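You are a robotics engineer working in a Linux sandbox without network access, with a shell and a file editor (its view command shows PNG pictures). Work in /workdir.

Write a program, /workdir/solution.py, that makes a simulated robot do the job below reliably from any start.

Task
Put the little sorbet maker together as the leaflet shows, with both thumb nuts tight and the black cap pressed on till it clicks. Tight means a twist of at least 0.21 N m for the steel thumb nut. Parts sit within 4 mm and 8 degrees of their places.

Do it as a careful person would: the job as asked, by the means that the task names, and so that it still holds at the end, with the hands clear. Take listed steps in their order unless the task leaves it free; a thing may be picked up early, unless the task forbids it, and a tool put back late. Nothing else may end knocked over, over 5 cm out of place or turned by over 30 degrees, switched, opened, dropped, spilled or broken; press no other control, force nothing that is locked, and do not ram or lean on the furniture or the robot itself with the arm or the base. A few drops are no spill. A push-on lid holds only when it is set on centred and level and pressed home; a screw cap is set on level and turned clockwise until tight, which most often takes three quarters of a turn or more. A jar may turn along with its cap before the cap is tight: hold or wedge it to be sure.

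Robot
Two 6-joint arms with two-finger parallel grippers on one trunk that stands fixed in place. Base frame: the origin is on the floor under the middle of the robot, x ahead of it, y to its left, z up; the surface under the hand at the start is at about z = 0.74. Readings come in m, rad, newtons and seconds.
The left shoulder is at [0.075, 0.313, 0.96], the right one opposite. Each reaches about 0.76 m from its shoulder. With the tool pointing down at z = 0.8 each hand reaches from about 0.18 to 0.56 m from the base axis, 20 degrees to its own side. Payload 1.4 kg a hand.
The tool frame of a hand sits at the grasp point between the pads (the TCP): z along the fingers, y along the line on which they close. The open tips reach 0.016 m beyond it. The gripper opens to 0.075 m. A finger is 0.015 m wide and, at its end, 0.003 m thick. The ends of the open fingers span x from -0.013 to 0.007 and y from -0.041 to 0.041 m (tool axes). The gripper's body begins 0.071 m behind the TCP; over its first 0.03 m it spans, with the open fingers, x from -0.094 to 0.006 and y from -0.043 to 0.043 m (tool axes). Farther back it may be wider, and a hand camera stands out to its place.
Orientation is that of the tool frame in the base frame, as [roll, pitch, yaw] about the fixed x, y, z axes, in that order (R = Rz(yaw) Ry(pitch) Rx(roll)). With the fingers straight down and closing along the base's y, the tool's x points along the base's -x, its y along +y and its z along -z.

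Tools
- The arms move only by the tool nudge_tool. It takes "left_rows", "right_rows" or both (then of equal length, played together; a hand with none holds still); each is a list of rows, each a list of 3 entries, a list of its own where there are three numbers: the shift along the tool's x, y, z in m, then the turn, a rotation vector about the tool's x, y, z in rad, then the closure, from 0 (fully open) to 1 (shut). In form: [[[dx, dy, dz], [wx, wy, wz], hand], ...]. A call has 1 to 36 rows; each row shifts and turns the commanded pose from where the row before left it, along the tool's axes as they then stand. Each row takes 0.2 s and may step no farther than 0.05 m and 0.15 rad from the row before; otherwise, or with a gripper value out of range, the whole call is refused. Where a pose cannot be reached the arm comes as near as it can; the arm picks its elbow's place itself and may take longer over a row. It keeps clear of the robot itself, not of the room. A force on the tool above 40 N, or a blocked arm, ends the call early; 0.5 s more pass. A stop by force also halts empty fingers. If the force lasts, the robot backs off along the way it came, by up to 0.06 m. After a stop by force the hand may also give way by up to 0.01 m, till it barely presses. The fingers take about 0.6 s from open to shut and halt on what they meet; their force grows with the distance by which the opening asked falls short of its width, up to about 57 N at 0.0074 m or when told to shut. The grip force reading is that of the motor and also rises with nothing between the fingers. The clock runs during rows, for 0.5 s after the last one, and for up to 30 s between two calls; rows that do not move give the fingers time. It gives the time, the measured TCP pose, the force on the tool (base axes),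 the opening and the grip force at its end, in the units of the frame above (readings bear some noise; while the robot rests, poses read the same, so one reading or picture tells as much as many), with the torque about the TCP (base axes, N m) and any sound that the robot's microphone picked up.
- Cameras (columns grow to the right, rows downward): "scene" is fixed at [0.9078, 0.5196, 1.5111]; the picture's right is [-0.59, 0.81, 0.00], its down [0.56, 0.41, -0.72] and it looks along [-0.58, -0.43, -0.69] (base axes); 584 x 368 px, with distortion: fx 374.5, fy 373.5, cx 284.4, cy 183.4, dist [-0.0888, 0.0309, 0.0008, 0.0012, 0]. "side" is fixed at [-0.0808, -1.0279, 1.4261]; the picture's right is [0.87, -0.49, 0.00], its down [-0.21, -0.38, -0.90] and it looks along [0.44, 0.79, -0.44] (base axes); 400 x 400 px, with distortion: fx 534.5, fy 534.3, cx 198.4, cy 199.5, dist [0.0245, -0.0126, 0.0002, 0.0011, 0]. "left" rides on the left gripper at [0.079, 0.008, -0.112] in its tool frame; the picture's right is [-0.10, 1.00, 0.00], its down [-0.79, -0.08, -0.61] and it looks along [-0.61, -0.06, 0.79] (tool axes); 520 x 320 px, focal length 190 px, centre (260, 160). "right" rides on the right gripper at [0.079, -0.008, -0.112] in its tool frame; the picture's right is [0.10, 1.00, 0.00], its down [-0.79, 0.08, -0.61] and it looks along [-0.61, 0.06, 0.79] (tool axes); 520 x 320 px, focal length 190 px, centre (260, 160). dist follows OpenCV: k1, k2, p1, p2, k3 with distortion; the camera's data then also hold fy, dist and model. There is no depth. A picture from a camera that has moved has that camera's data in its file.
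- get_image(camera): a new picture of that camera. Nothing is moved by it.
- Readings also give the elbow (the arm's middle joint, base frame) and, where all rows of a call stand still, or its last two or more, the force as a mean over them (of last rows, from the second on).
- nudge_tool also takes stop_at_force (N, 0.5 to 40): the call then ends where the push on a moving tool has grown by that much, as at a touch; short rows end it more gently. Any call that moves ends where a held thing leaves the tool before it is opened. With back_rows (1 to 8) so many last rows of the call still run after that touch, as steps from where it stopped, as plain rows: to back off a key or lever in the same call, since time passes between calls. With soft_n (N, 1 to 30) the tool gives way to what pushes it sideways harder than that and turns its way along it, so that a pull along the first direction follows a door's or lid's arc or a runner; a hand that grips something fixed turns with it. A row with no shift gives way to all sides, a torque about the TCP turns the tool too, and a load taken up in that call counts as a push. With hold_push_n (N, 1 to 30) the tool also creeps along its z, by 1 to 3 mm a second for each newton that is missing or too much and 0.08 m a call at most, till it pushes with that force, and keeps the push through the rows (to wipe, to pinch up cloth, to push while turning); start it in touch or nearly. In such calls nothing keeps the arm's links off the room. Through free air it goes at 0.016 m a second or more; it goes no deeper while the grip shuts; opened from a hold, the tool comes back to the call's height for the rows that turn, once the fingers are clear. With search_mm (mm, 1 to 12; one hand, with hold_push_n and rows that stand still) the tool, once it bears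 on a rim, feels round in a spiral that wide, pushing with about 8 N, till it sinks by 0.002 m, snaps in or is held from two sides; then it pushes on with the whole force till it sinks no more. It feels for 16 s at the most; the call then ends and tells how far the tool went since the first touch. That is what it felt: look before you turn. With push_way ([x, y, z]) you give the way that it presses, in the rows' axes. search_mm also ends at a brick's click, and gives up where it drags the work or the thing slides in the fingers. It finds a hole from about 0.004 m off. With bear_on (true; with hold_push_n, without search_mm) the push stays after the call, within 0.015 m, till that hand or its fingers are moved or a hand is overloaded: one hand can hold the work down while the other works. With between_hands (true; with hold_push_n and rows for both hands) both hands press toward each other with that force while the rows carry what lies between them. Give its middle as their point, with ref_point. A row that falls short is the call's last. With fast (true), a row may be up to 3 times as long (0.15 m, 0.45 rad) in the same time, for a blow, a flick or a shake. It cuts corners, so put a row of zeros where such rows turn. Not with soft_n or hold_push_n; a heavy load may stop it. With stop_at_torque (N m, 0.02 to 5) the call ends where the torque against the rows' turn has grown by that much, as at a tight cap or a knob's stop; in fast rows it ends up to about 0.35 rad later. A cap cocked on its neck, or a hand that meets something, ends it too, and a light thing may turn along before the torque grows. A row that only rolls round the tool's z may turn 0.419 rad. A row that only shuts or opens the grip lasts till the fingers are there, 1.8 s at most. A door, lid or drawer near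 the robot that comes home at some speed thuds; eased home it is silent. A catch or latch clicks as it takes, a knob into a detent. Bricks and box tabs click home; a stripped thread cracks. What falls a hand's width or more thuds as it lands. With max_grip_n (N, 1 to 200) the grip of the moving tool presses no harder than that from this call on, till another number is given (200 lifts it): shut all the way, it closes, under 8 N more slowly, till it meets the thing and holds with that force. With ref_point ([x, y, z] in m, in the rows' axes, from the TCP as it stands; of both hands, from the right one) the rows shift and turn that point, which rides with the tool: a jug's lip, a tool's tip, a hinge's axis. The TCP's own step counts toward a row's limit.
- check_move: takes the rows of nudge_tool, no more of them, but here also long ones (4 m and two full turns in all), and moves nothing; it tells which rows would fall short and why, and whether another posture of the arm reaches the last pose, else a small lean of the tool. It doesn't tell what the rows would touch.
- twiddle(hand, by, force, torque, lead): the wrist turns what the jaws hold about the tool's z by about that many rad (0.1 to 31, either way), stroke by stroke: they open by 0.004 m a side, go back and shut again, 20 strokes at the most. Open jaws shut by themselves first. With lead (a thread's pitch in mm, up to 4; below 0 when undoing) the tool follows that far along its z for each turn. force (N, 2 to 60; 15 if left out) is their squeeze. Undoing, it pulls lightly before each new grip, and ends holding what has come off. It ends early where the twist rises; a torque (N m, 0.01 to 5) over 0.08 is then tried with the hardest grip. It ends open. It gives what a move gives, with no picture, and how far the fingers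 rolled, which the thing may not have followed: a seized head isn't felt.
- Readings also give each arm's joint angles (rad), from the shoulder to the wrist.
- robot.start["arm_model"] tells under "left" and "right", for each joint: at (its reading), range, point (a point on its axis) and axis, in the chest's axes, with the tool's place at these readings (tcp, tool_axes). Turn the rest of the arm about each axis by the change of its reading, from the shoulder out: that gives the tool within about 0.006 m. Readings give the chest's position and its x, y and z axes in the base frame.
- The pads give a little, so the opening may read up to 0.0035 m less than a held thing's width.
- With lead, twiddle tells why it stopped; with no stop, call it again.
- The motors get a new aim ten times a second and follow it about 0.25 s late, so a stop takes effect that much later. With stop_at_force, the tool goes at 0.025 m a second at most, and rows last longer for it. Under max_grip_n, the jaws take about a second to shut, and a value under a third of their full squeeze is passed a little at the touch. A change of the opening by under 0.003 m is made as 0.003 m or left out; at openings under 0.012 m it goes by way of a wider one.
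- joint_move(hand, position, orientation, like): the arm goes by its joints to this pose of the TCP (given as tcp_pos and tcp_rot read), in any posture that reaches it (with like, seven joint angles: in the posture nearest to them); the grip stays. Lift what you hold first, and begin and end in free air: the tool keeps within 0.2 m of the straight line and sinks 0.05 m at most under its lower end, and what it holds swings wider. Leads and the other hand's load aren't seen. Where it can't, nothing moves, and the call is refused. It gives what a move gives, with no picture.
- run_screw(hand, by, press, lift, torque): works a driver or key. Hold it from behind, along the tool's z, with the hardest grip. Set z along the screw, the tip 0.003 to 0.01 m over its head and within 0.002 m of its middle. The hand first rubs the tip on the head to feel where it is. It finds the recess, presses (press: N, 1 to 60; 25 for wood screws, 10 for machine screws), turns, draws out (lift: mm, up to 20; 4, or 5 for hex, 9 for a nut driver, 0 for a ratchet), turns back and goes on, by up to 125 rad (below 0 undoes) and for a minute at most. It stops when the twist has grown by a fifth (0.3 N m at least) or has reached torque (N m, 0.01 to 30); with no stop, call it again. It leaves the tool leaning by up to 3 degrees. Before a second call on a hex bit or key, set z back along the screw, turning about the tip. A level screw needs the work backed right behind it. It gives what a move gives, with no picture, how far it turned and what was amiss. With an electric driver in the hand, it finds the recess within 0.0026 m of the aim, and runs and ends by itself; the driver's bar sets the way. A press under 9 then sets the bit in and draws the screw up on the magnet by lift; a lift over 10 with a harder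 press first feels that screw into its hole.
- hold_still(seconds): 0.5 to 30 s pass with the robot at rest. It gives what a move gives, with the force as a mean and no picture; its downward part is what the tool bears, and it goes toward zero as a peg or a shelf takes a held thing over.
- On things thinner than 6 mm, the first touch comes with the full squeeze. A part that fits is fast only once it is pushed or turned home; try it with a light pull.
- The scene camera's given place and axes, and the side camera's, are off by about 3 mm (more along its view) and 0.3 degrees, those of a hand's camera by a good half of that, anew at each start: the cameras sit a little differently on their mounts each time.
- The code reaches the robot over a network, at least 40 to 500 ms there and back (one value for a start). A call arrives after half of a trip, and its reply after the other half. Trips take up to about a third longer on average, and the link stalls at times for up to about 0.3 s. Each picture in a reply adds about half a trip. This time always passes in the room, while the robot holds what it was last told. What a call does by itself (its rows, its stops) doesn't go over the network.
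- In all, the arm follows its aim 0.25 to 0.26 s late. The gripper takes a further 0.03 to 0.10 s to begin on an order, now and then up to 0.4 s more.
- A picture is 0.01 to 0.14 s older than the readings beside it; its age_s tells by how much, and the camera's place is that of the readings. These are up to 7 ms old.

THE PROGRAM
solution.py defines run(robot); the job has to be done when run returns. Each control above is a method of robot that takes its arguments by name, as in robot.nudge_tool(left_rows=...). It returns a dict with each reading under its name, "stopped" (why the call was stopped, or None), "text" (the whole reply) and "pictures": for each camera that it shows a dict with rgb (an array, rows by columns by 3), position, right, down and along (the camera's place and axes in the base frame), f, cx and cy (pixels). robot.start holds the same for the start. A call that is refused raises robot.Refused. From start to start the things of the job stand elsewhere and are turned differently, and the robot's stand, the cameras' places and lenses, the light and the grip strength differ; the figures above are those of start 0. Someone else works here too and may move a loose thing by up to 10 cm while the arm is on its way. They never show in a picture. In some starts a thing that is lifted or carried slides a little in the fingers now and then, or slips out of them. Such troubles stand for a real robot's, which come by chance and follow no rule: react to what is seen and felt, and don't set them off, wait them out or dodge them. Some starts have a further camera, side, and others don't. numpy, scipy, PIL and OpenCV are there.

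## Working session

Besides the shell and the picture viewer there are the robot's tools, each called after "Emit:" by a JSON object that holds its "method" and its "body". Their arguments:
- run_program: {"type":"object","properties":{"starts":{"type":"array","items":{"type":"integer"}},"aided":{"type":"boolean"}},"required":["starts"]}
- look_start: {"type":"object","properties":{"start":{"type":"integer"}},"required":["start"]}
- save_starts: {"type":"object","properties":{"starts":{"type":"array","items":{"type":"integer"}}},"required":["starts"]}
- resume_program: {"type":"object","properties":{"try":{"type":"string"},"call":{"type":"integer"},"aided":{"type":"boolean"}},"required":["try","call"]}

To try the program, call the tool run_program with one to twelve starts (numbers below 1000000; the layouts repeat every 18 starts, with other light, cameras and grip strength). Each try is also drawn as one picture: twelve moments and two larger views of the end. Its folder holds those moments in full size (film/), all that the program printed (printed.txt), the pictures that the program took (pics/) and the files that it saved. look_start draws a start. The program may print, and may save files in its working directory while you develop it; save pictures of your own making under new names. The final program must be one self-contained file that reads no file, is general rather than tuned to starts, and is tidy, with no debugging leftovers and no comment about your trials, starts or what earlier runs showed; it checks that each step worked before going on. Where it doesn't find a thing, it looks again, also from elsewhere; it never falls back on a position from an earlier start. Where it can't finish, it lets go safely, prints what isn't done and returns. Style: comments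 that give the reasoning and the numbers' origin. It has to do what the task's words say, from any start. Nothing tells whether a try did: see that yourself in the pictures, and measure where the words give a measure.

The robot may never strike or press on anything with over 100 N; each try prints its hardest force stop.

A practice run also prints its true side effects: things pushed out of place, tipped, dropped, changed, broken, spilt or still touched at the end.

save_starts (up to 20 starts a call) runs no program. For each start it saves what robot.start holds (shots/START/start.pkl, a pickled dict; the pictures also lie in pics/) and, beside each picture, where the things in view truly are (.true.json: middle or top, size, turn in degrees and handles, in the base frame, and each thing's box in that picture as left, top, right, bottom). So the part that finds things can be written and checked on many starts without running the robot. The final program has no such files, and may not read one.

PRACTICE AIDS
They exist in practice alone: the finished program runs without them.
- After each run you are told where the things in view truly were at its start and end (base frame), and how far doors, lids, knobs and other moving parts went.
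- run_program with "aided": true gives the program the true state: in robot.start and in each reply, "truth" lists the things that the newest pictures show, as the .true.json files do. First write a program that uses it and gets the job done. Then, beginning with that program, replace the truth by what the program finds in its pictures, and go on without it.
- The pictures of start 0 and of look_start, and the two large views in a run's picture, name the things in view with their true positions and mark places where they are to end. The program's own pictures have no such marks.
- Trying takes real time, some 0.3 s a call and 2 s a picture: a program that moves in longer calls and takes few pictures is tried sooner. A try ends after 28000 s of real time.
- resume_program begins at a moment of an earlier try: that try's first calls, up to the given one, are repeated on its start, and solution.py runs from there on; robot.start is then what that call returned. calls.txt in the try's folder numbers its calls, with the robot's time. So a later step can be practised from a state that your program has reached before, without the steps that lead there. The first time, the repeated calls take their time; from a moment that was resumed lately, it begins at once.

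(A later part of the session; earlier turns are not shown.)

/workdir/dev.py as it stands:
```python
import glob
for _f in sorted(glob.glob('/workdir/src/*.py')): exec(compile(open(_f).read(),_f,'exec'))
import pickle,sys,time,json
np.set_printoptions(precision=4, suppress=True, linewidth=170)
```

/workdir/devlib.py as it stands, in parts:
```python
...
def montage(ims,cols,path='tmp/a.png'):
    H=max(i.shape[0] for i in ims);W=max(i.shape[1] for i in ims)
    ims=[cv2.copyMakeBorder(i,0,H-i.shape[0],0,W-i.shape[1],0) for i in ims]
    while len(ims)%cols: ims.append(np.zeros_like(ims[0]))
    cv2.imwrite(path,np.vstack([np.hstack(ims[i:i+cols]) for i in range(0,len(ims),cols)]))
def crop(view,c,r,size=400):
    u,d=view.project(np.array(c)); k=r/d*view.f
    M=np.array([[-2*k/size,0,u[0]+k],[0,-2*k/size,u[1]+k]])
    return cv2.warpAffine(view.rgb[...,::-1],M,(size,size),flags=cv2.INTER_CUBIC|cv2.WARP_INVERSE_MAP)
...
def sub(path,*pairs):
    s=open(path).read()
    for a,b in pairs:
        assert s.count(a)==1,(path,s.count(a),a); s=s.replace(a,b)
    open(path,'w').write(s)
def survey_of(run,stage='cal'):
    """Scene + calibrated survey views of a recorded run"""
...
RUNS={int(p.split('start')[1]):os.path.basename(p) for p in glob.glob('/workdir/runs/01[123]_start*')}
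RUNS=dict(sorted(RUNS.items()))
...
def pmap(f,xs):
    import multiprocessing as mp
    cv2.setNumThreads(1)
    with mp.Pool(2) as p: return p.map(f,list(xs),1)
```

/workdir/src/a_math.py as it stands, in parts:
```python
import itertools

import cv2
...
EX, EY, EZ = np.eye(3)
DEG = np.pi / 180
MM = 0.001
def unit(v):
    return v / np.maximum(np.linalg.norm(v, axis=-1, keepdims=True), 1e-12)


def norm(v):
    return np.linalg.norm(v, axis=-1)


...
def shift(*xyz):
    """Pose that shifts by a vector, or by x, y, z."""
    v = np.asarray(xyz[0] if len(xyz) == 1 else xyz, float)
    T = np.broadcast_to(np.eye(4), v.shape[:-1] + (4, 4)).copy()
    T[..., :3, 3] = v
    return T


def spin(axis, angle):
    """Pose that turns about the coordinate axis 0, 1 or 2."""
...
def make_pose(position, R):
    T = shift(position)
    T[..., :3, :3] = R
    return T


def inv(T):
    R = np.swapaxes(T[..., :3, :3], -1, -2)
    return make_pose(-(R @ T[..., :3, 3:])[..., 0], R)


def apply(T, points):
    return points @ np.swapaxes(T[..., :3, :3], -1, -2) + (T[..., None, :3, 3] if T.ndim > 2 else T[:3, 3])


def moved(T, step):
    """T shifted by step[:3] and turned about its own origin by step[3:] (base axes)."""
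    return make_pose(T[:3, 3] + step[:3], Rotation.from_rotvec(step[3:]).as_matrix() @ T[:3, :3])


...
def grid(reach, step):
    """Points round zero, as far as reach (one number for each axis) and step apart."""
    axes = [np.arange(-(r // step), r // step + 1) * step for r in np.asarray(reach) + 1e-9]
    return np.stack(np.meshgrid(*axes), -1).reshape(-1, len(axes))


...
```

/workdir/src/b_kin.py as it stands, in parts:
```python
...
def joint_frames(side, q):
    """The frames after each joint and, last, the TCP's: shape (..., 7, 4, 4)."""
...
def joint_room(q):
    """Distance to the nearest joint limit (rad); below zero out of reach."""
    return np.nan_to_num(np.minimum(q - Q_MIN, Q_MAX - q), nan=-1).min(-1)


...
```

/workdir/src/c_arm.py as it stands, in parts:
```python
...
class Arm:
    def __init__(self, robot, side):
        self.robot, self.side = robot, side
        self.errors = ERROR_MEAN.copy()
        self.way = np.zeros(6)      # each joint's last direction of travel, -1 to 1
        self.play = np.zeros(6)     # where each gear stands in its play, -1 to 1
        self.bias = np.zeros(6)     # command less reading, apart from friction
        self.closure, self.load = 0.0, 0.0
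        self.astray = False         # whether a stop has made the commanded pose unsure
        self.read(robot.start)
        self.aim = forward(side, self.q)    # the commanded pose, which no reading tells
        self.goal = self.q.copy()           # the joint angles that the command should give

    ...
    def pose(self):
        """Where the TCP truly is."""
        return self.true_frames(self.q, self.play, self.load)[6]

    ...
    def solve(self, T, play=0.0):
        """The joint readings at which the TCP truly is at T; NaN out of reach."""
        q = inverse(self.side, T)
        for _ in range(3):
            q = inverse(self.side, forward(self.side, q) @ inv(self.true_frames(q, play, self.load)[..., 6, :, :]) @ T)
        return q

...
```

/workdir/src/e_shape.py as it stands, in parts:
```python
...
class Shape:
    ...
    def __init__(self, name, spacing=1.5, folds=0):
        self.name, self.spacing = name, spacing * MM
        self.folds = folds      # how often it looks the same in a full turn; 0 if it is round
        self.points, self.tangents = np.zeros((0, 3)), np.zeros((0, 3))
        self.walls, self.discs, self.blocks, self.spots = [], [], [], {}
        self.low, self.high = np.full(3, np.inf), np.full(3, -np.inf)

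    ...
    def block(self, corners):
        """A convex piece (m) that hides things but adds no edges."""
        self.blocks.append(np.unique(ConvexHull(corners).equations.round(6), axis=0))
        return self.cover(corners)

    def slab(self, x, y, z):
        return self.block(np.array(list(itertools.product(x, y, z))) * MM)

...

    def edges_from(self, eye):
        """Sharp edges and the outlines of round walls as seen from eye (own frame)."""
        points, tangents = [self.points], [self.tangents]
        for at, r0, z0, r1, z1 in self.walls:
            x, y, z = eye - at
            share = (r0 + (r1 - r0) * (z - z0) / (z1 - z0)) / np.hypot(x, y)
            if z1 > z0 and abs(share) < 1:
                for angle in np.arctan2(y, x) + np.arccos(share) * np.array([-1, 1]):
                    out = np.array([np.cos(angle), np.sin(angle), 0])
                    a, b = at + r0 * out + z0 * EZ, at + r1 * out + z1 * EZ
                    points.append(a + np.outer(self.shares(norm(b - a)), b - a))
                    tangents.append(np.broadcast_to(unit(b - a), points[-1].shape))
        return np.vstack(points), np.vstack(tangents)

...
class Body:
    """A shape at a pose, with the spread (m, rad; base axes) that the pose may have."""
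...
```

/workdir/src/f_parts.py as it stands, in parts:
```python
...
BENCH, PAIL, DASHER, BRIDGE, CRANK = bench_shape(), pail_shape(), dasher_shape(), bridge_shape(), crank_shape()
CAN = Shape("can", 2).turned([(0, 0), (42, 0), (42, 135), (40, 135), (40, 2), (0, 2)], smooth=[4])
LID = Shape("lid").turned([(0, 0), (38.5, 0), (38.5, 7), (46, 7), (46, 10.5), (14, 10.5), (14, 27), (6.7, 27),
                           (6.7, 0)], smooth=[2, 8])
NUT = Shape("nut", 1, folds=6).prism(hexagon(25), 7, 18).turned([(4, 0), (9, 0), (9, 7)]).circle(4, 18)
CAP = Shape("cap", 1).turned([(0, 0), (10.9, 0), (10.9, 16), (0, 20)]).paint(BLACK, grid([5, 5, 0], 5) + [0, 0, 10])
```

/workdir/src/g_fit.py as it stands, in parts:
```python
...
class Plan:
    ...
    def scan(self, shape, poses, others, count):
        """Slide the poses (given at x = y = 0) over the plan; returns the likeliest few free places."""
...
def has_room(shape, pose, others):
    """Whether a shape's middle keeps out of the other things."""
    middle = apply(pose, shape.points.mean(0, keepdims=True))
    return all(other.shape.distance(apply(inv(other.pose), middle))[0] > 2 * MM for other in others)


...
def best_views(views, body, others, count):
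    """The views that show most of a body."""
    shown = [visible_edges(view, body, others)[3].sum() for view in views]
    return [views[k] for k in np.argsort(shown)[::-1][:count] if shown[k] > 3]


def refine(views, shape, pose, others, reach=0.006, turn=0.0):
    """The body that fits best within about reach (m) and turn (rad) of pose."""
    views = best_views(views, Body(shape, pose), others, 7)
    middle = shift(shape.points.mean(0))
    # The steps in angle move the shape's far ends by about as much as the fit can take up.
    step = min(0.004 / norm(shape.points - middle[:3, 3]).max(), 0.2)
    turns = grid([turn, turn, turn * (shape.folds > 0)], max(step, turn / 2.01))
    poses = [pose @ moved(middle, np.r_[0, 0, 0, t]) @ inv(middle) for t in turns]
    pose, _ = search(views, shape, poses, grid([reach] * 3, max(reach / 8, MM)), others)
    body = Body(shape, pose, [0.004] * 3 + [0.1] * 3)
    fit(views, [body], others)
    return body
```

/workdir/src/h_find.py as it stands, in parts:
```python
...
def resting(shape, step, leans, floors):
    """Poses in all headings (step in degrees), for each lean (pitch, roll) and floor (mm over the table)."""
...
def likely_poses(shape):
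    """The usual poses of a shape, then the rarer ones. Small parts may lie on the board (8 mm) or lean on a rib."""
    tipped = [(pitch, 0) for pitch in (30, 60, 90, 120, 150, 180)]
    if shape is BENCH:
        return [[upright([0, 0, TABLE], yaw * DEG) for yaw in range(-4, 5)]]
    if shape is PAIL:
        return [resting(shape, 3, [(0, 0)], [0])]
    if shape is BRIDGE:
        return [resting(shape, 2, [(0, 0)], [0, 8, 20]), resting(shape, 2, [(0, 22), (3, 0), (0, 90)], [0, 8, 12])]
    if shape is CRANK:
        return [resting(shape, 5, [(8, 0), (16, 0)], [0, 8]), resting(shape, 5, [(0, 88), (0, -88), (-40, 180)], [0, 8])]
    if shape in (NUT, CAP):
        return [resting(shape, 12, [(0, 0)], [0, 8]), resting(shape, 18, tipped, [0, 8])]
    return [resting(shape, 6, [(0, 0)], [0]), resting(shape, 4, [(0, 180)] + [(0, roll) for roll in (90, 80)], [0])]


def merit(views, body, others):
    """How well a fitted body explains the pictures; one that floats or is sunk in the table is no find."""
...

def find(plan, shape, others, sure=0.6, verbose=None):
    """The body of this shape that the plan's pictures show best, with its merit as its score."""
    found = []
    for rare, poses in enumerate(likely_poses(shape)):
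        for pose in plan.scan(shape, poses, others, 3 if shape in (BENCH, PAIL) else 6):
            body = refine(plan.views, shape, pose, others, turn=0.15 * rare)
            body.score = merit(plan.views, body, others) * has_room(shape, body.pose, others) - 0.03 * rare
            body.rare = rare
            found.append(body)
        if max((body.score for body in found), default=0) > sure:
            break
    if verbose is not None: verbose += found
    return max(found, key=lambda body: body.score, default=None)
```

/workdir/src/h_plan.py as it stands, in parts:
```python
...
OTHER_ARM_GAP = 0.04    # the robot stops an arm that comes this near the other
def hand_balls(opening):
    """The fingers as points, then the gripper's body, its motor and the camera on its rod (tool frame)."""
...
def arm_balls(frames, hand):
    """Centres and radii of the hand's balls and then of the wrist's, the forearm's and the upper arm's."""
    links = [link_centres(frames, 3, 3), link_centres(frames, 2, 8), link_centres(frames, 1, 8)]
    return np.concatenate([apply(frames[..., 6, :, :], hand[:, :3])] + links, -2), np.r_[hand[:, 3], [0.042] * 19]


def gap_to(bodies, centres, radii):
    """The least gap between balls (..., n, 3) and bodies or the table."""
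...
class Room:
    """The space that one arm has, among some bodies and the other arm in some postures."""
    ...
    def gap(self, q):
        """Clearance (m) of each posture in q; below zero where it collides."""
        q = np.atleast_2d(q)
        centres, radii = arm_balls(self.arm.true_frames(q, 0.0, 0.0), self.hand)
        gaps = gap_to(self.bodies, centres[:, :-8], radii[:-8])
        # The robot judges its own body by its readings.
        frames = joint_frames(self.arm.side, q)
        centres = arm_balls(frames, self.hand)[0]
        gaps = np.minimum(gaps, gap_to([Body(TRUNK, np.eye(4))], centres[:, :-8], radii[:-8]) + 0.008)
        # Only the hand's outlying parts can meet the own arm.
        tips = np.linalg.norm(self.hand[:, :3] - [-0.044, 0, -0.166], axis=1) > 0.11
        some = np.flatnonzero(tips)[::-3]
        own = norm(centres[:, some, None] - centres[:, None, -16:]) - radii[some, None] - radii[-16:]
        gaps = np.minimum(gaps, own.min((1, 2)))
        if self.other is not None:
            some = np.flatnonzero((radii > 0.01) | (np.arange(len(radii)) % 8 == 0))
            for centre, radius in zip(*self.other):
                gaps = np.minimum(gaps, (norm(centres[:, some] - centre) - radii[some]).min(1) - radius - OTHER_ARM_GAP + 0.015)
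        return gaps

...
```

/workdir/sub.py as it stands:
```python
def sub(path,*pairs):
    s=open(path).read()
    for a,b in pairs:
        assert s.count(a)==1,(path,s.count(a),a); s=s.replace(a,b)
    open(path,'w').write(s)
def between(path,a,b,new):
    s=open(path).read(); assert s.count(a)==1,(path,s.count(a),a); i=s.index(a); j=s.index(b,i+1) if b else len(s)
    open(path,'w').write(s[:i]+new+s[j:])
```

```bash
cd /workdir; python3 - <<'E'
from sub import *
sub('src/h_find.py',
("    tipped = [(pitch, 0) for pitch in (30, 60, 90, 120, 150, 180)]\n","    tipped = [(30, 0), (60, 0), (0, 60), (90, 0), (0, 90), (120, 0), (180, 0)]\n"),
("resting(shape, 5, [(8, 0), (16, 0)], [0, 8])","resting(shape, 5, [(8, 0), (16, 0)], [0, 8]) + resting(shape, 5, [(0.1, 0)], [8])"),
("""        return [resting(shape, 2, [(0, 0)], [0, 8, 20]), resting(shape, 2, [(0, 22), (3, 0), (0, 90)], [0, 8, 12])]""",
"""        return [resting(shape, 2, [(0, 0)], [0, 8, 20]) + resting(shape, 2, [(0, 22)], [8]),
                resting(shape, 2, [(0, 22), (3, 0), (0, 90)], [0, 12])]"""))
between('src/h_find.py','def find(plan',None,'''# Over 18 layouts, true finds had a merit above this and false ones one below it.
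SURE = {BENCH: 0.48, PAIL: 0.5, CAN: 0.5, DASHER: 0.5, LID: 0.65, BRIDGE: 0.68, CRANK: 0.55, NUT: 0.61, CAP: 0.58}


def find(plan, shape, others):
    """The body of this shape that the plan's pictures show best, with its merit as its score."""
    def tried(pose, turn):
        body = refine(plan.views, shape, pose, others, turn=turn)
        body.score = merit(plan.views, body, others) * has_room(shape, body.pose, others)
        return body

    best = Body(shape, None)
    for poses in likely_poses(shape):
        found = [tried(pose, 0.0) for pose in plan.scan(shape, poses, others, 3 if shape in (BENCH, PAIL) else 6)]
        found.sort(key=lambda body: -body.score)
        if found and found[0].score < SURE[shape] + 0.05 and shape not in (BENCH, PAIL):
            found += [tried(body.pose, 0.2) for body in found[:2]]
        best = max([best, *found], key=lambda body: body.score)
        if best.score > SURE[shape]:
            break
    return best
''')
between('src/g_fit.py','    middle = shift(shape.points.mean(0))','    pose, _ = search','''    middle = shift(shape.middle)
    turns = grid([turn, turn, turn * (shape.folds > 0)], max(turn, 1e-3))
    poses = [pose @ moved(middle, np.r_[0, 0, 0, t]) @ inv(middle) for t in turns]
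''')
sub('src/e_shape.py',("    def edges_from(self, eye):",'''    def skin(self):
        """Points about a centimetre apart on the edges and round walls."""
        ring = np.array([[np.cos(a), np.sin(a), 0] for a in np.arange(0, 360, 15) * DEG])
        points = np.vstack([self.points] + [at + (r0 + (r1 - r0) * s) * ring + (z0 + (z1 - z0) * s) * EZ
                                            for at, r0, z0, r1, z1 in self.walls for s in np.linspace(0, 1, 10)])
        return points[np.unique(np.floor(points / 0.012), axis=0, return_index=True)[1]]

    def pinch(self, centre, axes, width, cost=0.0):
        """A place to grip: its middle, the lines on which the fingers may close there, and its width."""
        for axis in np.atleast_2d(axes):
            self.pinches.append((np.array(centre) * MM, axis, width * MM, cost))
        return self

    def edges_from(self, eye):'''),
("self.walls, self.discs, self.blocks, self.spots = [], [], [], {}","self.walls, self.discs, self.blocks, self.pinches, self.spots = [], [], [], [], {}"))
sub('src/c_arm.py',("        self.astray = False         #","        self.held = self.grip = None    # the body in the fingers, and its pose in the tool frame\n        self.astray = False         #"))
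E
cat >> src/f_parts.py <<'E'


def level_axes(step, end=180):
    angle = np.arange(0, end, step) * DEG
    return np.c_[np.cos(angle), np.sin(angle), 0 * angle]


# The can is wider than the gripper opens, so it is taken by its wall. A higher cost marks a less firm hold.
CAN.pinch((41, 0, 124), EX, 2)
DASHER.pinch((0, 0, 154), level_axes(15), 12)
LID.pinch((0, 0, 20), EX, 28)
BRIDGE.pinch((0, 0, 7), EY, 30).pinch((0, 0, 6), EZ, 12, cost=3)
CRANK.pinch((0, 0, 11), EY, 24).pinch((66, 0, 46), level_axes(15), 22, cost=3).pinch((0, 0, 9), EZ, 18, cost=3)
NUT.pinch((0, 0, 13), EY, 25).pinch((0, 0, 12.5), EX, 28.9, cost=3)
CAP.pinch((0, 0, 10), EX, 22)
E
cat > src/i_grasp.py <<'E'


# ----------------------------------------------------------------------------
# Choosing how to take a part, so that the same hold also lets it be set down.
# ----------------------------------------------------------------------------
SLACK = 0.016       # the fingers open by this much more than the part is wide


def symmetries(shape):
    return spin(2, np.arange(shape.folds or 24) * 2 * np.pi / (shape.folds or 24))


def holds(shape):
    """For each pinch: its width, the hand's poses in the part's frame, and their costs."""
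    for centre, axis, width, cost in shape.pinches:
        across = EZ if abs(axis[2]) < 0.5 else EX
        frames = [make_pose(centre, np.c_[np.cross(y, across), y, across]) for y in (axis, -axis)]
        # The finger narrows to its tip, so the deeper the part sits the better; its middle is at x = -2.5 mm.
        leans, depths = (a.ravel() for a in np.meshgrid(np.arange(0, 360, 6) * DEG, np.array([1, 4, 7, 10]) * MM))
        hands = np.concatenate([frame @ spin(1, leans) @ shift(np.c_[0 * depths + 2.5 * MM, 0 * depths, -depths])
                                for frame in frames])
        costs = cost + np.tile(depths / 0.008, 2) ** 2
        own = gap_to([Body(shape, shift(0, 0, 1))], apply(shift(0, 0, 1) @ hands, hand_balls(width + 0.006)[:, :3]),
                     hand_balls(width + 0.006)[:, 3])
        yield width, hands[own > 0.002], costs[own > 0.002]


def way_in(hands):
    """The direction from which open fingers come: as upright as it can be along the pads."""
    y = hands[..., :3, 1]
    return unit(EZ - y * y[..., 2:])


def stance_cost(room, hands, lifts):
    """How awkward it is to have the hand at each pose, and lifted from it by each of lifts; inf if it cannot be."""
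    costs = np.where((hands[:, 2, 2] < -0.1) & (np.abs(hands[:, 2, 1]) < 0.6), 3 * hands[:, 2, 1] ** 2, np.inf)
    postures = []
    for lift in [np.zeros((len(hands), 3)), *lifts]:
        fine = np.flatnonzero(np.isfinite(costs))
        q = np.zeros((len(hands), 6))
        if len(fine):
            q[fine] = room.arm.solve(shift(np.broadcast_to(lift, (len(hands), 3))[fine]) @ hands[fine])
        spare = joint_room(q)
        costs += np.where(spare > 0.05, (0.1 / np.maximum(spare, 0.05)) ** 2, np.inf) / (1 + len(lifts))
        postures.append(q)
    for q, least in zip(postures, [1.5 * MM] + [4 * MM] * len(lifts)):
        fine = np.flatnonzero(np.isfinite(costs))
        for part in np.array_split(fine, len(fine) // 300 + 1) if len(fine) else ():
            gaps = room.gap(q[part])
            costs[part] += np.where(gaps > least, (2 * least / np.maximum(gaps, least)) ** 2, np.inf)
    return costs


class Move:
    """One way to carry a part: the arm, the hand's pose in the part's frame, and where the part goes."""

    def __init__(self, cost, arm=None, width=None, hand=None, goal=None):
        self.cost, self.arm, self.width, self.hand, self.goal = cost, arm, width, hand, goal


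def hover_height(body, hands):
    """How far to lift the hand till its fingers are 20 mm clear of the part."""
    return np.maximum(apply(body.pose, body.shape.points)[:, 2].max() - hands[..., 2, 3], 0) + 0.036


def plan_move(arm, room_for, body, goals, rise, firm=False):
    """The least awkward move of body to one of the goals, which it has to reach from rise (m) above."""
    best, turns = Move(np.inf), symmetries(body.shape)
    for width, hands, costs in holds(body.shape):
        if costs.min(initial=np.inf) > (2 if firm else best.cost):
            continue
        room = room_for(arm, width + SLACK, without=[body])
        taking = (body.pose @ turns @ hands[:, None]).reshape(-1, 4, 4)
        lifts = [way_in(taking) * hover_height(body, taking)[:, None]]
        taking = stance_cost(room, taking, lifts).reshape(len(hands), -1)
        fine = np.isfinite(taking.min(1))
        if not fine.any():
            continue
        hands, costs, taking = hands[fine], costs[fine], taking[fine]
        setting = stance_cost(room, (goals @ hands[:, None]).reshape(-1, 4, 4), [rise * EZ]).reshape(len(hands), -1)
        costs = costs + taking.min(1) + setting.min(1)
        k = costs.argmin()
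        if costs[k] < best.cost:
            turn = turns[taking[k].argmin()]
            best = Move(costs[k], arm, width, turn @ hands[k], goals[setting[k].argmin()] @ inv(turn))
    return best
E
python3 - <<'E'
import os; os.chdir('/workdir')
from sub import *
between('src/i_scene.py','    def room(self, arm):','    def travel','''    def room(self, arm, opening=None, without=(), postures=()):
        """The space for arm with the fingers at opening; the other arm may also take these postures."""
        other = self.other(arm)
        if other.held:
            other.held.pose = other.pose @ other.grip
        centres, radii = arm_balls(joint_frames(other.side, np.array([other.q, *postures])), hand_balls(other.opening))
        big = radii > 0.01
        return Room(arm, [body for body in self.things if body is not arm.held and body not in without],
                    arm.opening if opening is None else opening,
                    apply(arm.grip, arm.held.shape.skin()) if arm.held else None,
                    (centres[:, big].reshape(-1, 3), np.tile(radii[big], len(centres))))

''')
between('src/h_plan.py','            some = np.flatnonzero((radii > 0.01)','        return gaps\n\n    def route','''            some = np.flatnonzero((radii > 0.01) | (np.arange(len(radii)) % 8 == 0))
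            low, high = centres.min((0, 1)) - 0.15, centres.max((0, 1)) + 0.15
            for centre, radius in zip(*self.other):
                if np.all((centre > low) & (centre < high)):
                    apart = (norm(centres[:, some] - centre) - radii[some]).min(1) - radius
                    gaps = np.minimum(gaps, apart - OTHER_ARM_GAP + 0.005)
''')
E
cat > tmp/g1.py <<'E'
import os; os.environ['OMP_NUM_THREADS']=os.environ['OPENBLAS_NUM_THREADS']='1'
import sys; sys.path.insert(0,'/workdir')
from devlib import *
def desc(T): return 'p%d' % (np.arccos(-T[2,2])/DEG*np.sign(-T[2,0]))
def one(s):
    S,V,tr=survey_of(RUNS[s],'all'); B={}
    for b in S.things: B.setdefault(b.shape,[]).append(b)
    P=B[PAIL][0].pose; o=[]; t0=time.time(); rnd=spin(2,np.arange(24)*15*DEG); four=spin(2,np.arange(4)*90*DEG)
    at=lambda x,z:P@shift(x*MM,0,z*MM)
    for b,goals,rise in [(B[CAN][0],at(0,15.5)@rnd,.15),(B[DASHER][0],at(0,18)@four,.155),(B[LID][0],at(0,144)@rnd,.09),(B[BRIDGE][0],at(0,172)@four[::2],.062),
        (B[NUT][0],at(98,184)@rnd,.04),(B[NUT][1],at(-98,184)@rnd,.04),(B[CRANK][0],at(0,184)@four[1::2],.05),(B[CAP][0],at(0,203)@rnd,.04)]:
        m=min((plan_move(a,S.room,b,goals,rise,True) for a in S.arms),key=lambda m:m.cost)
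        if m.arm: o.append('%s %s %.1f %s/%s'%(b.shape.name[:2],m.arm.side[0],m.cost,desc(b.pose@m.hand),desc(m.goal@m.hand))); b.pose=m.goal
        else: o.append('%s -----------'%b.shape.name[:2]); b.pose=goals[0]
    return '%2d '%s+' | '.join(o)+' %.0fs'%(time.time()-t0)
print('\n'.join(pmap(one,[int(x) for x in sys.argv[1:]] or RUNS)))
E
time timeout 550 python3 tmp/g1.py
```

```text
 0 ca ----------- | da r 0.1 p48/p47 | li l 1.8 p47/p47 | br l 1.9 p30/p29 | nu l 1.7 p2/p-59 | nu l 1.9 p48/p47 | cr l 6.3 p-2/p-12 | ca l 3.0 p-37/p-36 5s
 1 ca ----------- | da r 0.1 p47/p47 | li r 1.8 p47/p47 | br l 1.3 p41/p41 | nu r 1.7 p49/p47 | nu l 2.2 p48/p47 | cr l 2.5 p38/p48 | ca l 3.4 p51/p54 5s
 2 ca ----------- | da r 0.2 p60/p59 | li l 1.8 p48/p47 | br l 3.0 p42/p41 | nu l 2.4 p35/p35 | nu l 1.9 p43/p41 | cr ----------- | ca l 3.5 p50/p47 5s
 3 ca ----------- | da r 0.1 p48/p47 | li l 1.8 p48/p47 | br l 1.4 p41/p41 | nu l 2.6 p43/p41 | nu r 1.9 p49/p48 | cr ----------- | ca l 3.8 p-33/p-36 6s
 4 ca ----------- | da r 0.1 p54/p53 | li l 1.8 p48/p48 | br l 1.1 p42/p42 | nu r 5.6 p44/p41 | nu ----------- | cr l 3.8 p3/p11 | ca l 4.6 p-38/p-35 4s
 5 ca ----------- | da r 0.1 p48/p47 | li l 1.8 p48/p47 | br ----------- | nu l 2.1 p-35/p-36 | nu r 1.9 p47/p48 | cr ----------- | ca l 5.6 p-37/p-42 5s
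 6 ca ----------- | da r 0.1 p48/p47 | li r 1.8 p48/p47 | br l 1.2 p42/p41 | nu l 2.1 p45/p41 | nu r 1.7 p43/p41 | cr ----------- | ca r 2.7 p48/p47 6s
 7 ca ----------- | da l 0.1 p54/p53 | li r 1.8 p47/p47 | br l 1.5 p35/p36 | nu l 2.2 p-35/p-36 | nu l 2.0 p43/p42 | cr l 2.5 p15/p23 | ca l 3.2 p-40/p-41 6s
 8 ca ----------- | da r 0.1 p41/p41 | li l 1.8 p48/p47 | br l 3.1 p48/p41 | nu l 2.0 p3/p0 | nu l 2.3 p37/p35 | cr l 3.6 p4/p-12 | ca l 3.7 p-37/p-36 6s
 9 ca ----------- | da r 0.2 p47/p47 | li r 1.0 p0/p0 | br l 1.3 p42/p41 | nu l 1.9 p46/p47 | nu l 2.6 p45/p41 | cr l 2.6 p38/p48 | ca r 7.7 p44/p47 6s
10 ca ----------- | da r 0.2 p41/p41 | li r 1.1 p0/p0 | br r 1.8 p41/p41 | nu l 2.0 p48/p48 | nu r 2.0 p47/p47 | cr ----------- | ca ----------- 6s
11 ca ----------- | da r 0.1 p53/p53 | li l 1.8 p47/p47 | br l 0.9 p42/p41 | nu l 1.9 p43/p41 | nu l 1.7 p42/p41 | cr ----------- | ca l 2.8 p-38/p-35 5s
12 ca ----------- | da r 0.1 p48/p47 | li l 1.8 p48/p47 | br l 4.0 p23/p23 | nu l 1.7 p49/p47 | nu l 1.9 p47/p47 | cr ----------- | ca l 2.8 p44/p41 5s
13 ca ----------- | da r 0.1 p47/p47 | li l 1.8 p48/p47 | br l 1.6 p41/p42 | nu l 1.6 p48/p48 | nu r 2.3 p45/p41 | cr l 2.6 p33/p41 | ca l 4.0 p52/p53 6s
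14 ca ----------- | da r 0.2 p48/p47 | li l 1.8 p41/p41 | br ----------- | nu l 2.5 p44/p42 | nu r 2.1 p43/p41 | cr l 2.6 p37/p23 | ca l 4.2 p-37/p-36 6s
15 ca ----------- | da r 0.1 p48/p47 | li l 1.9 p48/p47 | br ----------- | nu l 2.4 p15/p17 | nu ----------- | cr l 2.5 p27/p35 | ca r 2.8 p47/p47 5s
16 ca ----------- | da r 0.2 p48/p47 | li r 1.7 p0/p0 | br ----------- | nu r 1.9 p41/p41 | nu r 1.8 p49/p47 | cr r 2.6 p20/p11 | ca r 4.7 p-13/p-23 6s
17 ca ----------- | da r 0.1 p48/p47 | li l 1.8 p48/p47 | br ----------- | nu l 1.8 p-38/p-35 | nu r 2.2 p42/p42 | cr l 2.4 p45/p53 | ca l 3.4 p-38/p-35 6s
real	0m55.609s
user	1m41.289s
sys	0m5.491s
```

```bash
cd /workdir; python3 - <<'E'
from sub import *
between('src/i_grasp.py','        own = gap_to(','\n\ndef way_in','''        # Nothing but the pads may touch the part, and they lie flat only on a solid one.
        balls = hand_balls(width + (SLACK if shape is CAN else 0.006))
        free = gap_to([Body(shape, shift(0, 0, 1))], apply(shift(0, 0, 1) @ hands, balls[:, :3]), balls[:, 3]) > 0.002
        yield width, hands[free], costs[free]
''')
sub('src/h_plan.py',("        gaps = gap_to(self.bodies, centres[:, :-8], radii[:-8])\n","        gaps = gap_to(self.bodies, centres[:, :-8], (radii + 0.005 * (radii > 0.01))[:-8])\n"))
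E
cat > tmp/g2.py <<'E'
import os; os.environ['OMP_NUM_THREADS']=os.environ['OPENBLAS_NUM_THREADS']='1'
import sys; sys.path.insert(0,'/workdir')
from devlib import *
def rng_(H,c):
    # lean of feasible hands in the part's frame: (camera side sign, lean)
    out=[]
    for sg in (1,-1):
        l=sorted({int(round(np.arctan2(h[0,2],-h[2,2])/DEG)) for h,k in zip(H,c) if np.isfinite(k) and np.sign(h[1,1])==sg})
        out.append('%d..%d'%(l[0],l[-1]) if l else '-')
    return '/'.join(out)
def one(s):
    S,V,tr=survey_of(RUNS[s],'all'); B={}
    for b in S.things: B.setdefault(b.shape,[]).append(b)
    P=B[PAIL][0].pose; o=[]; rnd=spin(2,np.arange(24)*15*DEG); four=spin(2,np.arange(4)*90*DEG)
    at=lambda x,z:P@shift(x*MM,0,z*MM)
    for b,goals,rise in [(B[CAN][0],at(0,15.5)@rnd,.15),(B[DASHER][0],at(0,18)@four,.155),(B[LID][0],at(0,144)@rnd,.09),(B[BRIDGE][0],at(0,172)@four[::2],.062),
        (B[NUT][0],at(98,184)@rnd,.04),(B[NUT][1],at(-98,184)@rnd,.04),(B[CRANK][0],at(0,184)@four[1::2],.05)]:
        if b.shape in (BRIDGE,CRANK):
            w,H,c=next(holds(b.shape)); t=b.shape.name[:2]
            for a in S.arms:
                room=S.room(a,w+SLACK,[b]); T=(b.pose@symmetries(b.shape)@H[:,None]).reshape(-1,4,4)
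                c1=stance_cost(room,T,[way_in(T)*hover_height(b,T)[:,None]]).reshape(len(H),-1).min(1)
                c2=stance_cost(room,(goals@H[:,None]).reshape(-1,4,4),[rise*EZ]).reshape(len(H),-1).min(1)
                t+=' %s[%s > %s]'%(a.side[0],rng_(H,c1),rng_(H,c2))
            o.append(t)
        b.pose=goals[0]
    return '%2d '%s+' | '.join(o)
print('\n'.join(pmap(one,[int(x) for x in sys.argv[1:]] or RUNS)))
E
time timeout 550 python3 tmp/g2.py
```

```text
 0 br l[-24..36/-36..24 > 18..48/-48..-18] r[-/- > 12..48/-48..-12] | cr l[-/0..12 > 24..84/-36..66] r[-/- > 12..84/-36..-12]
 1 br l[-30..42/-42..30 > 30..48/-48..-30] r[-/- > 30..48/-48..-30] | cr l[-6..54/- > 42..84/30..48] r[-/- > 30..84/-36..36]
 2 br l[-30..48/-48..30 > 18..48/-48..-18] r[-/- > -/-] | cr l[-6..54/0..48 > -/-] r[-/- > 42..84/-]
 3 br l[-30..48/-48..30 > 36..48/-48..-36] r[-/- > -30..48/-48..30] | cr l[-/- > 36..84/-36..-36] r[-/- > 12..84/-36..-12]
 4 br l[-30..48/-48..30 > 12..48/-48..-12] r[-/- > -30..48/-48..30] | cr l[-6..12/0..18 > 12..84/-36..-12] r[-/- > 24..84/-36..-24]
 5 br l[-/- > 24..48/-48..-24] r[-/- > -30..48/-48..30] | cr l[18..24/- > 30..84/-36..-30] r[-/- > 12..84/-36..-12]
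 6 br l[-30..42/-42..30 > 42..48/-48..-42] r[-/- > 6..48/-48..-6] | cr l[-/- > 60..84/48..54] r[-/- > 12..84/-36..-12]
 7 br l[-24..42/-42..24 > -30..48/-48..30] r[-/- > 42..48/-48..-42] | cr l[-6..54/-18..48 > 18..84/-36..-18] r[-/-30..-30 > 42..84/-]
 8 br l[-30..42/-42..30 > 6..48/-48..-6] r[-/- > -/-] | cr l[-/-36..36 > -6..6/-6..30] r[-/- > 18..84/-36..-18]
 9 br l[-30..42/-42..30 > 12..48/-48..-12] r[-/- > -30..48/-48..30] | cr l[-6..60/- > -6..84/-36..72] r[-/- > 6..84/-36..-6]
10 br l[-30..42/-42..30 > 48..48/-48..-48] r[36..42/-42..-36 > -30..48/-48..30] | cr l[-/-36..-30 > 48..84/-] r[-/- > 6..84/-36..-6]
11 br l[-30..48/-48..30 > 24..48/-48..-24] r[-/- > -30..48/-48..30] | cr l[-6..6/-30..54 > -/-] r[-/- > 30..84/-36..-30]
12 br l[-24..36/-36..24 > 24..48/-48..-24] r[-/- > 30..48/-48..-30] | cr l[-6..12/-36..12 > 48..84/30..72] r[-/- > 30..84/-36..-30]
13 br l[-30..42/-42..30 > 42..48/-48..-42] r[-/- > -30..48/-48..30] | cr l[-6..36/-6..36 > 36..84/-36..-36] r[-/- > 30..84/-36..-30]
14 br l[-/- > 12..48/-48..-12] r[-/- > 24..48/-48..-24] | cr l[-/-36..-12 > 12..84/-36..-12] r[-/- > 24..84/-36..-24]
15 br l[-30..42/-42..30 > 48..48/-48..-48] r[-/- > 30..48/-48..-30] | cr l[-6..54/-36..48 > 24..84/-36..-24] r[-/- > 36..84/-36..-36]
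16 br l[-/- > 48..48/-48..-48] r[-/- > -30..48/-48..30] | cr l[-6..6/- > 72..84/54..60] r[-6..6/-18..0 > 6..84/-36..-6]
17 br l[-/- > -30..48/-48..30] r[-/- > 30..48/-48..-30] | cr l[-6..54/- > 18..84/-36..-18] r[-6..-6/-36..36 > 30..84/-36..-30]
real	0m7.622s
user	0m12.340s
sys	0m2.071s
```

```bash
cd /workdir; python3 - <<'E'
from sub import *
between('src/f_parts.py',"    # The other kit's roof",'    return bench','''    # The other kit's roof, column and small parts, and the other leaflets, which lean toward the robot.
    for x, y, top in (((-97, 43), (186, 326), 36), ((-164, -130), (202, 234), 94), ((-165, -129), (245, 480), 40),
                      ((67, 300), (-750, -272), 268), ((67, 300), (152, 650), 268)):
        bench.slab(x, y, (0, top))
    # Our leaflet leans back.
    bench.block(np.array([(x, y, z) for y in (-272, 152) for x, z in ((67, 0), (255, 268), (300, 268), (300, 0))]) * MM)
''')
E
cat > tmp/v1.py <<'E'
import sys; sys.path.insert(0,'/workdir')
from devlib import *
ims=[]
for s,Sh in [(14,BRIDGE),(17,BRIDGE),(8,BRIDGE),(3,CRANK),(10,CRANK),(4,CRANK),(0,NUT),(13,NUT)]:
    S,V,tr=survey_of(RUNS[s],'all'); b=[x for x in S.things if x.shape is Sh][-1 if s==13 else 0]
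    for v in best_views(V,b,[x for x in S.things if x is not b],3):
        ims.append(crop(v,apply(b.pose,Sh.middle),.14 if Sh is BRIDGE else .075 if Sh is CRANK else .04,256))
    if s==14: print(tr.get('sorbet maker leaflet'),tr.get('jalousie leaflet'),list(tr))
montage(ims,6)
E
python3 tmp/v1.py; python3 tmp/g2.py 5 14 16 17 2 11
```

```text
[{'name': 'sorbet maker leaflet', 'centre': [0.629, 0.217, 0.873], 'size': [0.42, 0.193, 0.265], 'yaw': -90.0, 'tilt': 0, 'foot_top_z': [0.74, 1.005]}] [{'name': 'jalousie leaflet', 'centre': [0.631, -0.207, 0.873], 'size': [0.42, 0.193, 0.265], 'yaw': 90.0, 'tilt': 0, 'foot_top_z': [0.74, 1.005]}] ['little sorbet pail', 'little cream can', 'little dasher', 'can lid', 'iron bridge', 'little crank', 'steel thumb nut', 'shaft cap', 'brass column', 'sorbet maker leaflet', 'roof knob', 'feeder roof', 'feeder flower', 'jalousie leaflet', 'jalousie frame']
 5 br l[-30..42/-42..30 > 24..48/-48..-24] r[-/- > -30..48/-48..30] | cr l[18..24/- > 30..84/-36..-30] r[-/- > 12..84/-36..-12]
14 br l[-/- > 12..48/-48..-12] r[-/- > 24..48/-48..-24] | cr l[-/-36..-12 > 12..84/-36..-12] r[-/- > 24..84/-36..-24]
16 br l[-30..48/-48..30 > 48..48/-48..-48] r[36..48/-48..-36 > -30..48/-48..30] | cr l[-6..6/- > 72..84/54..60] r[-6..6/-18..0 > 6..84/-36..-6]
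17 br l[-/- > -30..48/-48..30] r[-/- > 30..48/-48..-30] | cr l[-6..54/- > 18..84/-36..-18] r[-6..-6/-36..36 > 30..84/-36..-30]
 2 br l[-30..48/-48..30 > 18..48/-48..-18] r[-/- > -/-] | cr l[-6..54/0..48 > -/-] r[-/- > 42..84/-]
11 br l[-30..48/-48..30 > 24..48/-48..-24] r[-/- > -30..48/-48..30] | cr l[-6..6/-30..54 > -/-] r[-/- > 30..84/-36..-30]
```

View /workdir/tmp/a.png

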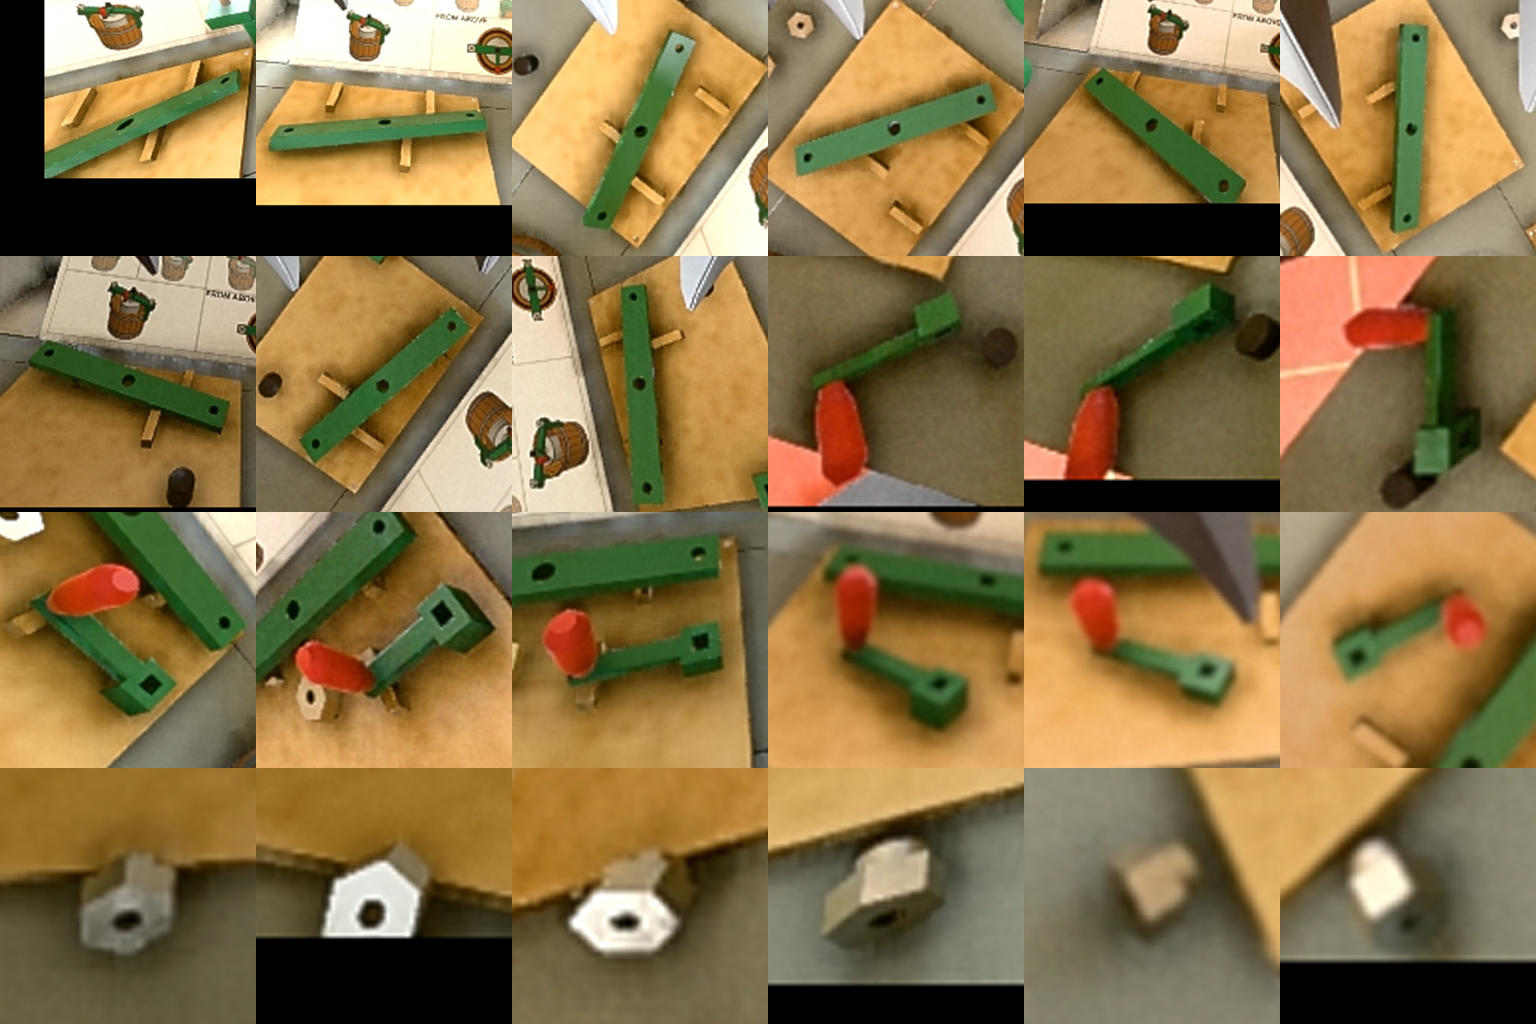

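```bash
cd /workdir; python3 - <<'E'
from sub import *
between('src/i_grasp.py','SLACK = ','def way_in','''# The fingers open by this much more than the part is wide; the second is for tight places, at a cost.
SLACKS = ((0.016, 0.0), (0.009, 2.0))


def symmetries(shape):
    return spin(2, np.arange(shape.folds or 24) * 2 * np.pi / (shape.folds or 24))


@functools.cache
def holds(shape):
    """For each pinch: its width, the hand's poses in the part's frame, and their costs."""
    found = []
    for centre, axis, width, cost in shape.pinches:
        across = EZ if abs(axis[2]) < 0.5 else EX
        frames = [make_pose(centre, np.c_[np.cross(y, across), y, across]) for y in (axis, -axis)]
        # The finger narrows to its tip, so the deeper the part sits the better; its middle is at x = -2.5 mm.
        leans, depths = (a.ravel() for a in np.meshgrid(np.arange(0, 360, 6) * DEG, np.arange(1, 14, 3) * MM))
        hands = np.concatenate([frame @ spin(1, leans) @ shift(np.c_[0 * depths + 2.5 * MM, 0 * depths, -depths])
                                for frame in frames])
        costs = cost + np.tile(depths / 0.008, 2) ** 2
        # Nothing but the pads may touch the part; inside the can they do so with their edges.
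        balls, aloft = hand_balls(width + (0.016 if shape is CAN else 0.006)), shift(0, 0, 1)
        free = gap_to([Body(shape, aloft)], apply(aloft @ hands, balls[:, :3]), balls[:, 3]) > 0.002
        found.append((width, hands[free], costs[free]))
    return found


''')
between('src/i_grasp.py','class Move:',None,'''class Move:
    """One way to carry a part: the arm, its opening, the hand's pose in the part's frame, and where the part goes."""

    def __init__(self, cost, arm=None, width=None, opening=None, hand=None, goal=None):
        self.cost, self.arm, self.width, self.opening, self.hand, self.goal = cost, arm, width, opening, hand, goal


def hover_height(body, hands):
    """How far to lift the hand till its fingers are 20 mm clear of the part."""
    return np.maximum(apply(body.pose, body.shape.points)[:, 2].max() - hands[..., 2, 3], 0) + 0.036


def plan_move(arms, room_for, body, goals, rise, worst=np.inf):
    """The least awkward move of body to one of the goals, which it has to reach from rise (m) above."""
    best, turns = Move(worst), symmetries(body.shape)
    for (slack, tight), (width, hands, costs), arm in itertools.product(SLACKS, holds(body.shape), arms):
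        hands, costs = hands[costs + tight < best.cost], costs[costs + tight < best.cost] + tight
        if len(hands) == 0:
            continue
        room = room_for(arm, width + slack, without=[body])
        taking = (body.pose @ turns @ hands[:, None]).reshape(-1, 4, 4)
        taking = stance_cost(room, taking, [way_in(taking) * hover_height(body, taking)[:, None]]).reshape(len(hands), -1)
        fine = costs + taking.min(1) < best.cost
        if not fine.any():
            continue
        hands, costs, taking = hands[fine], costs[fine], taking[fine]
        setting = stance_cost(room, (goals @ hands[:, None]).reshape(-1, 4, 4), [rise * EZ]).reshape(len(hands), -1)
        costs = costs + taking.min(1) + setting.min(1)
        k = costs.argmin()
        if costs[k] < best.cost:
            turn = turns[taking[k].argmin()]
            best = Move(costs[k], arm, width, width + slack, turn @ hands[k], goals[setting[k].argmin()] @ inv(turn))
    return best
''')
sub('src/a_math.py',("import itertools\n","import functools\nimport itertools\n"))
sub('src/f_parts.py',("level_axes(15), 22, cost=3)","level_axes(15), 22, cost=1)"))
sub('tmp/g1.py',("m=min((plan_move(a,S.room,b,goals,rise,True) for a in S.arms),key=lambda m:m.cost)","m=plan_move(S.arms,S.room,b,goals,rise)"),
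("'%s %s %.1f %s/%s'%(b.shape.name[:2],m.arm.side[0],m.cost,","'%s %s w%d+%d %.1f %s/%s'%(b.shape.name[:2],m.arm.side[0],m.width*1e3,round((m.opening-m.width)*1e3),m.cost,"),("at(0,18)@four","at(0,18)@four[::2]"))
E
time timeout 550 python3 tmp/g1.py; ls runs/002_start0/pics runs/002_start0
```

```text
 0 ca r w2+16 0.2 p23/p23 | da r w12+16 0.1 p48/p47 | li l w28+16 1.8 p35/p35 | br l w30+16 1.0 p35/p35 | nu l w25+16 1.7 p2/p-59 | nu l w25+16 2.1 p48/p47 | cr l w22+16 1.2 p43/p41 | ca l w22+16 3.2 p43/p42 7s
 1 ca r w2+16 1.0 p29/p29 | da r w12+16 0.1 p47/p47 | li r w28+16 1.8 p41/p41 | br l w30+16 1.0 p35/p35 | nu r w25+16 1.7 p43/p41 | nu l w25+16 2.2 p48/p47 | cr l w22+16 1.2 p45/p53 | ca l w22+16 3.4 p27/p29 6s
 2 ca ----------- | da r w12+16 0.2 p59/p59 | li l w28+16 1.8 p36/p35 | br l w30+16 1.1 p24/p23 | nu l w25+16 2.4 p35/p35 | nu l w25+16 2.0 p47/p47 | cr l w22+16 1.2 p34/p42 | ca l w22+16 3.4 p32/p29 6s
 3 ca r w2+16 0.2 p24/p23 | da r w12+16 0.1 p48/p47 | li l w28+16 1.8 p42/p41 | br l w30+16 1.1 p41/p41 | nu l w25+16 2.6 p43/p41 | nu r w25+16 1.9 p49/p48 | cr ----------- | ca r w22+16 3.4 p20/p17 8s
 4 ca r w2+16 1.0 p29/p29 | da r w12+16 0.1 p54/p53 | li l w28+16 1.8 p42/p41 | br l w30+16 1.0 p36/p36 | nu r w28+9 12.1 p49/p47 | nu l w25+16 2.2 p40/p41 | cr l w22+16 1.2 p34/p41 | ca l w22+16 3.6 p-38/p-35 5s
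 5 ca r w2+16 0.3 p24/p23 | da r w12+16 0.1 p48/p47 | li l w28+16 1.8 p48/p47 | br l w30+16 1.0 p42/p41 | nu l w25+16 2.2 p35/p35 | nu r w25+16 1.9 p47/p48 | cr l w22+16 1.4 p51/p59 | ca l w22+16 3.6 p19/p23 6s
 6 ca r w2+16 0.2 p23/p23 | da r w12+16 0.1 p47/p47 | li r w28+16 1.8 p42/p41 | br l w30+16 1.1 p42/p41 | nu l w25+16 2.1 p45/p41 | nu r w25+16 1.8 p37/p35 | cr ----------- | ca l w22+16 2.8 p47/p47 7s
 7 ca r w2+16 1.8 p36/p35 | da r w12+16 0.2 p48/p47 | li l w28+16 1.8 p30/p29 | br l w30+16 1.0 p36/p36 | nu l w25+16 2.3 p19/p17 | nu l w25+16 2.2 p43/p41 | cr l w22+16 1.2 p45/p53 | ca l w22+16 3.2 p-40/p-41 7s
 8 ca r w2+16 0.3 p23/p23 | da r w12+16 0.1 p41/p41 | li l w28+16 1.8 p36/p35 | br l w30+16 3.1 p48/p41 | nu l w25+16 2.0 p3/p0 | nu l w25+16 2.3 p37/p35 | cr l w22+16 1.3 p-20/p-35 | ca l w22+16 3.4 p16/p17 6s
 9 ca r w2+16 0.2 p24/p23 | da r w12+16 0.2 p36/p35 | li r w28+16 1.0 p0/p0 | br l w30+16 1.0 p42/p41 | nu l w25+16 1.9 p46/p47 | nu l w25+16 2.8 p-30/p-30 | cr l w22+16 1.2 p39/p48 | ca l w22+16 3.6 p38/p41 6s
10 ca r w2+16 0.2 p23/p23 | da r w12+16 0.2 p41/p41 | li r w28+16 1.1 p0/p0 | br r w30+16 1.7 p35/p35 | nu l w25+16 2.0 p42/p42 | nu r w25+16 2.0 p47/p47 | cr r w22+16 1.2 p47/p47 | ca r w22+16 3.7 p38/p41 7s
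11 ca r w2+16 1.0 p29/p29 | da r w12+16 0.1 p53/p53 | li r w28+16 1.8 p41/p41 | br l w30+16 0.8 p42/p41 | nu l w25+16 1.9 p43/p41 | nu l w25+16 1.9 p48/p47 | cr l w22+16 1.3 p32/p41 | ca l w22+16 3.0 p44/p41 5s
12 ca r w2+16 1.0 p29/p29 | da r w12+16 0.1 p48/p47 | li r w28+16 1.8 p41/p41 | br l w30+16 3.3 p23/p23 | nu l w25+16 1.7 p49/p47 | nu l w25+16 1.9 p47/p47 | cr l w22+16 1.2 p40/p41 | ca l w22+16 2.8 p44/p41 5s
13 ca r w2+16 1.8 p35/p35 | da r w12+16 0.1 p47/p47 | li r w28+16 1.8 p41/p41 | br l w30+16 1.1 p41/p42 | nu l w25+16 1.6 p43/p42 | nu r w25+16 2.3 p45/p41 | cr l w22+16 1.2 p51/p59 | ca l w22+16 3.6 p37/p35 6s
14 ca r w2+16 0.5 p23/p23 | da r w12+16 0.2 p48/p47 | li r w28+16 1.8 p41/p41 | br ----------- | nu l w25+16 2.5 p44/p42 | nu r w25+16 2.1 p43/p41 | cr l w22+16 1.4 p43/p29 | ca l w22+16 3.5 p-37/p-36 6s
15 ca r w2+16 1.2 p30/p29 | da r w12+16 0.2 p48/p47 | li r w28+16 1.9 p42/p41 | br ----------- | nu l w25+16 2.4 p15/p17 | nu ----------- | cr l w22+16 1.2 p45/p53 | ca r w22+16 2.8 p47/p47 5s
16 ca r w2+16 0.3 p23/p23 | da r w12+16 0.2 p48/p47 | li r w28+16 1.7 p0/p0 | br r w30+16 1.0 p41/p41 | nu r w25+16 1.9 p41/p41 | nu r w25+16 1.8 p49/p47 | cr r w22+16 1.3 p27/p35 | ca r w22+16 3.6 p16/p29 7s
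17 ca r w2+16 1.0 p29/p29 | da r w12+16 0.1 p48/p47 | li l w28+16 1.8 p42/p41 | br ----------- | nu l w25+16 1.8 p-38/p-35 | nu l w25+16 2.2 p47/p47 | cr l w22+16 1.2 p45/p53 | ca l w22+16 3.4 p21/p23 6s
runs/002_start0:
calls.txt
film
film.png
log.pkl
pics
printed.txt
solution.py

runs/002_start0/pics:
000_left.json
000_left.png
000_right.json
000_right.png
000_scene.json
000_scene.png
000_side.json
000_side.png
002_left.json
002_left.png
004_left.json
004_left.png
007_left.json
007_left.png
009_left.json
009_left.png
011_left.json
011_left.png
013_left.json
013_left.png
016_left.json
016_left.png
real	0m59.914s
user	1m53.660s
sys	0m3.422s
```

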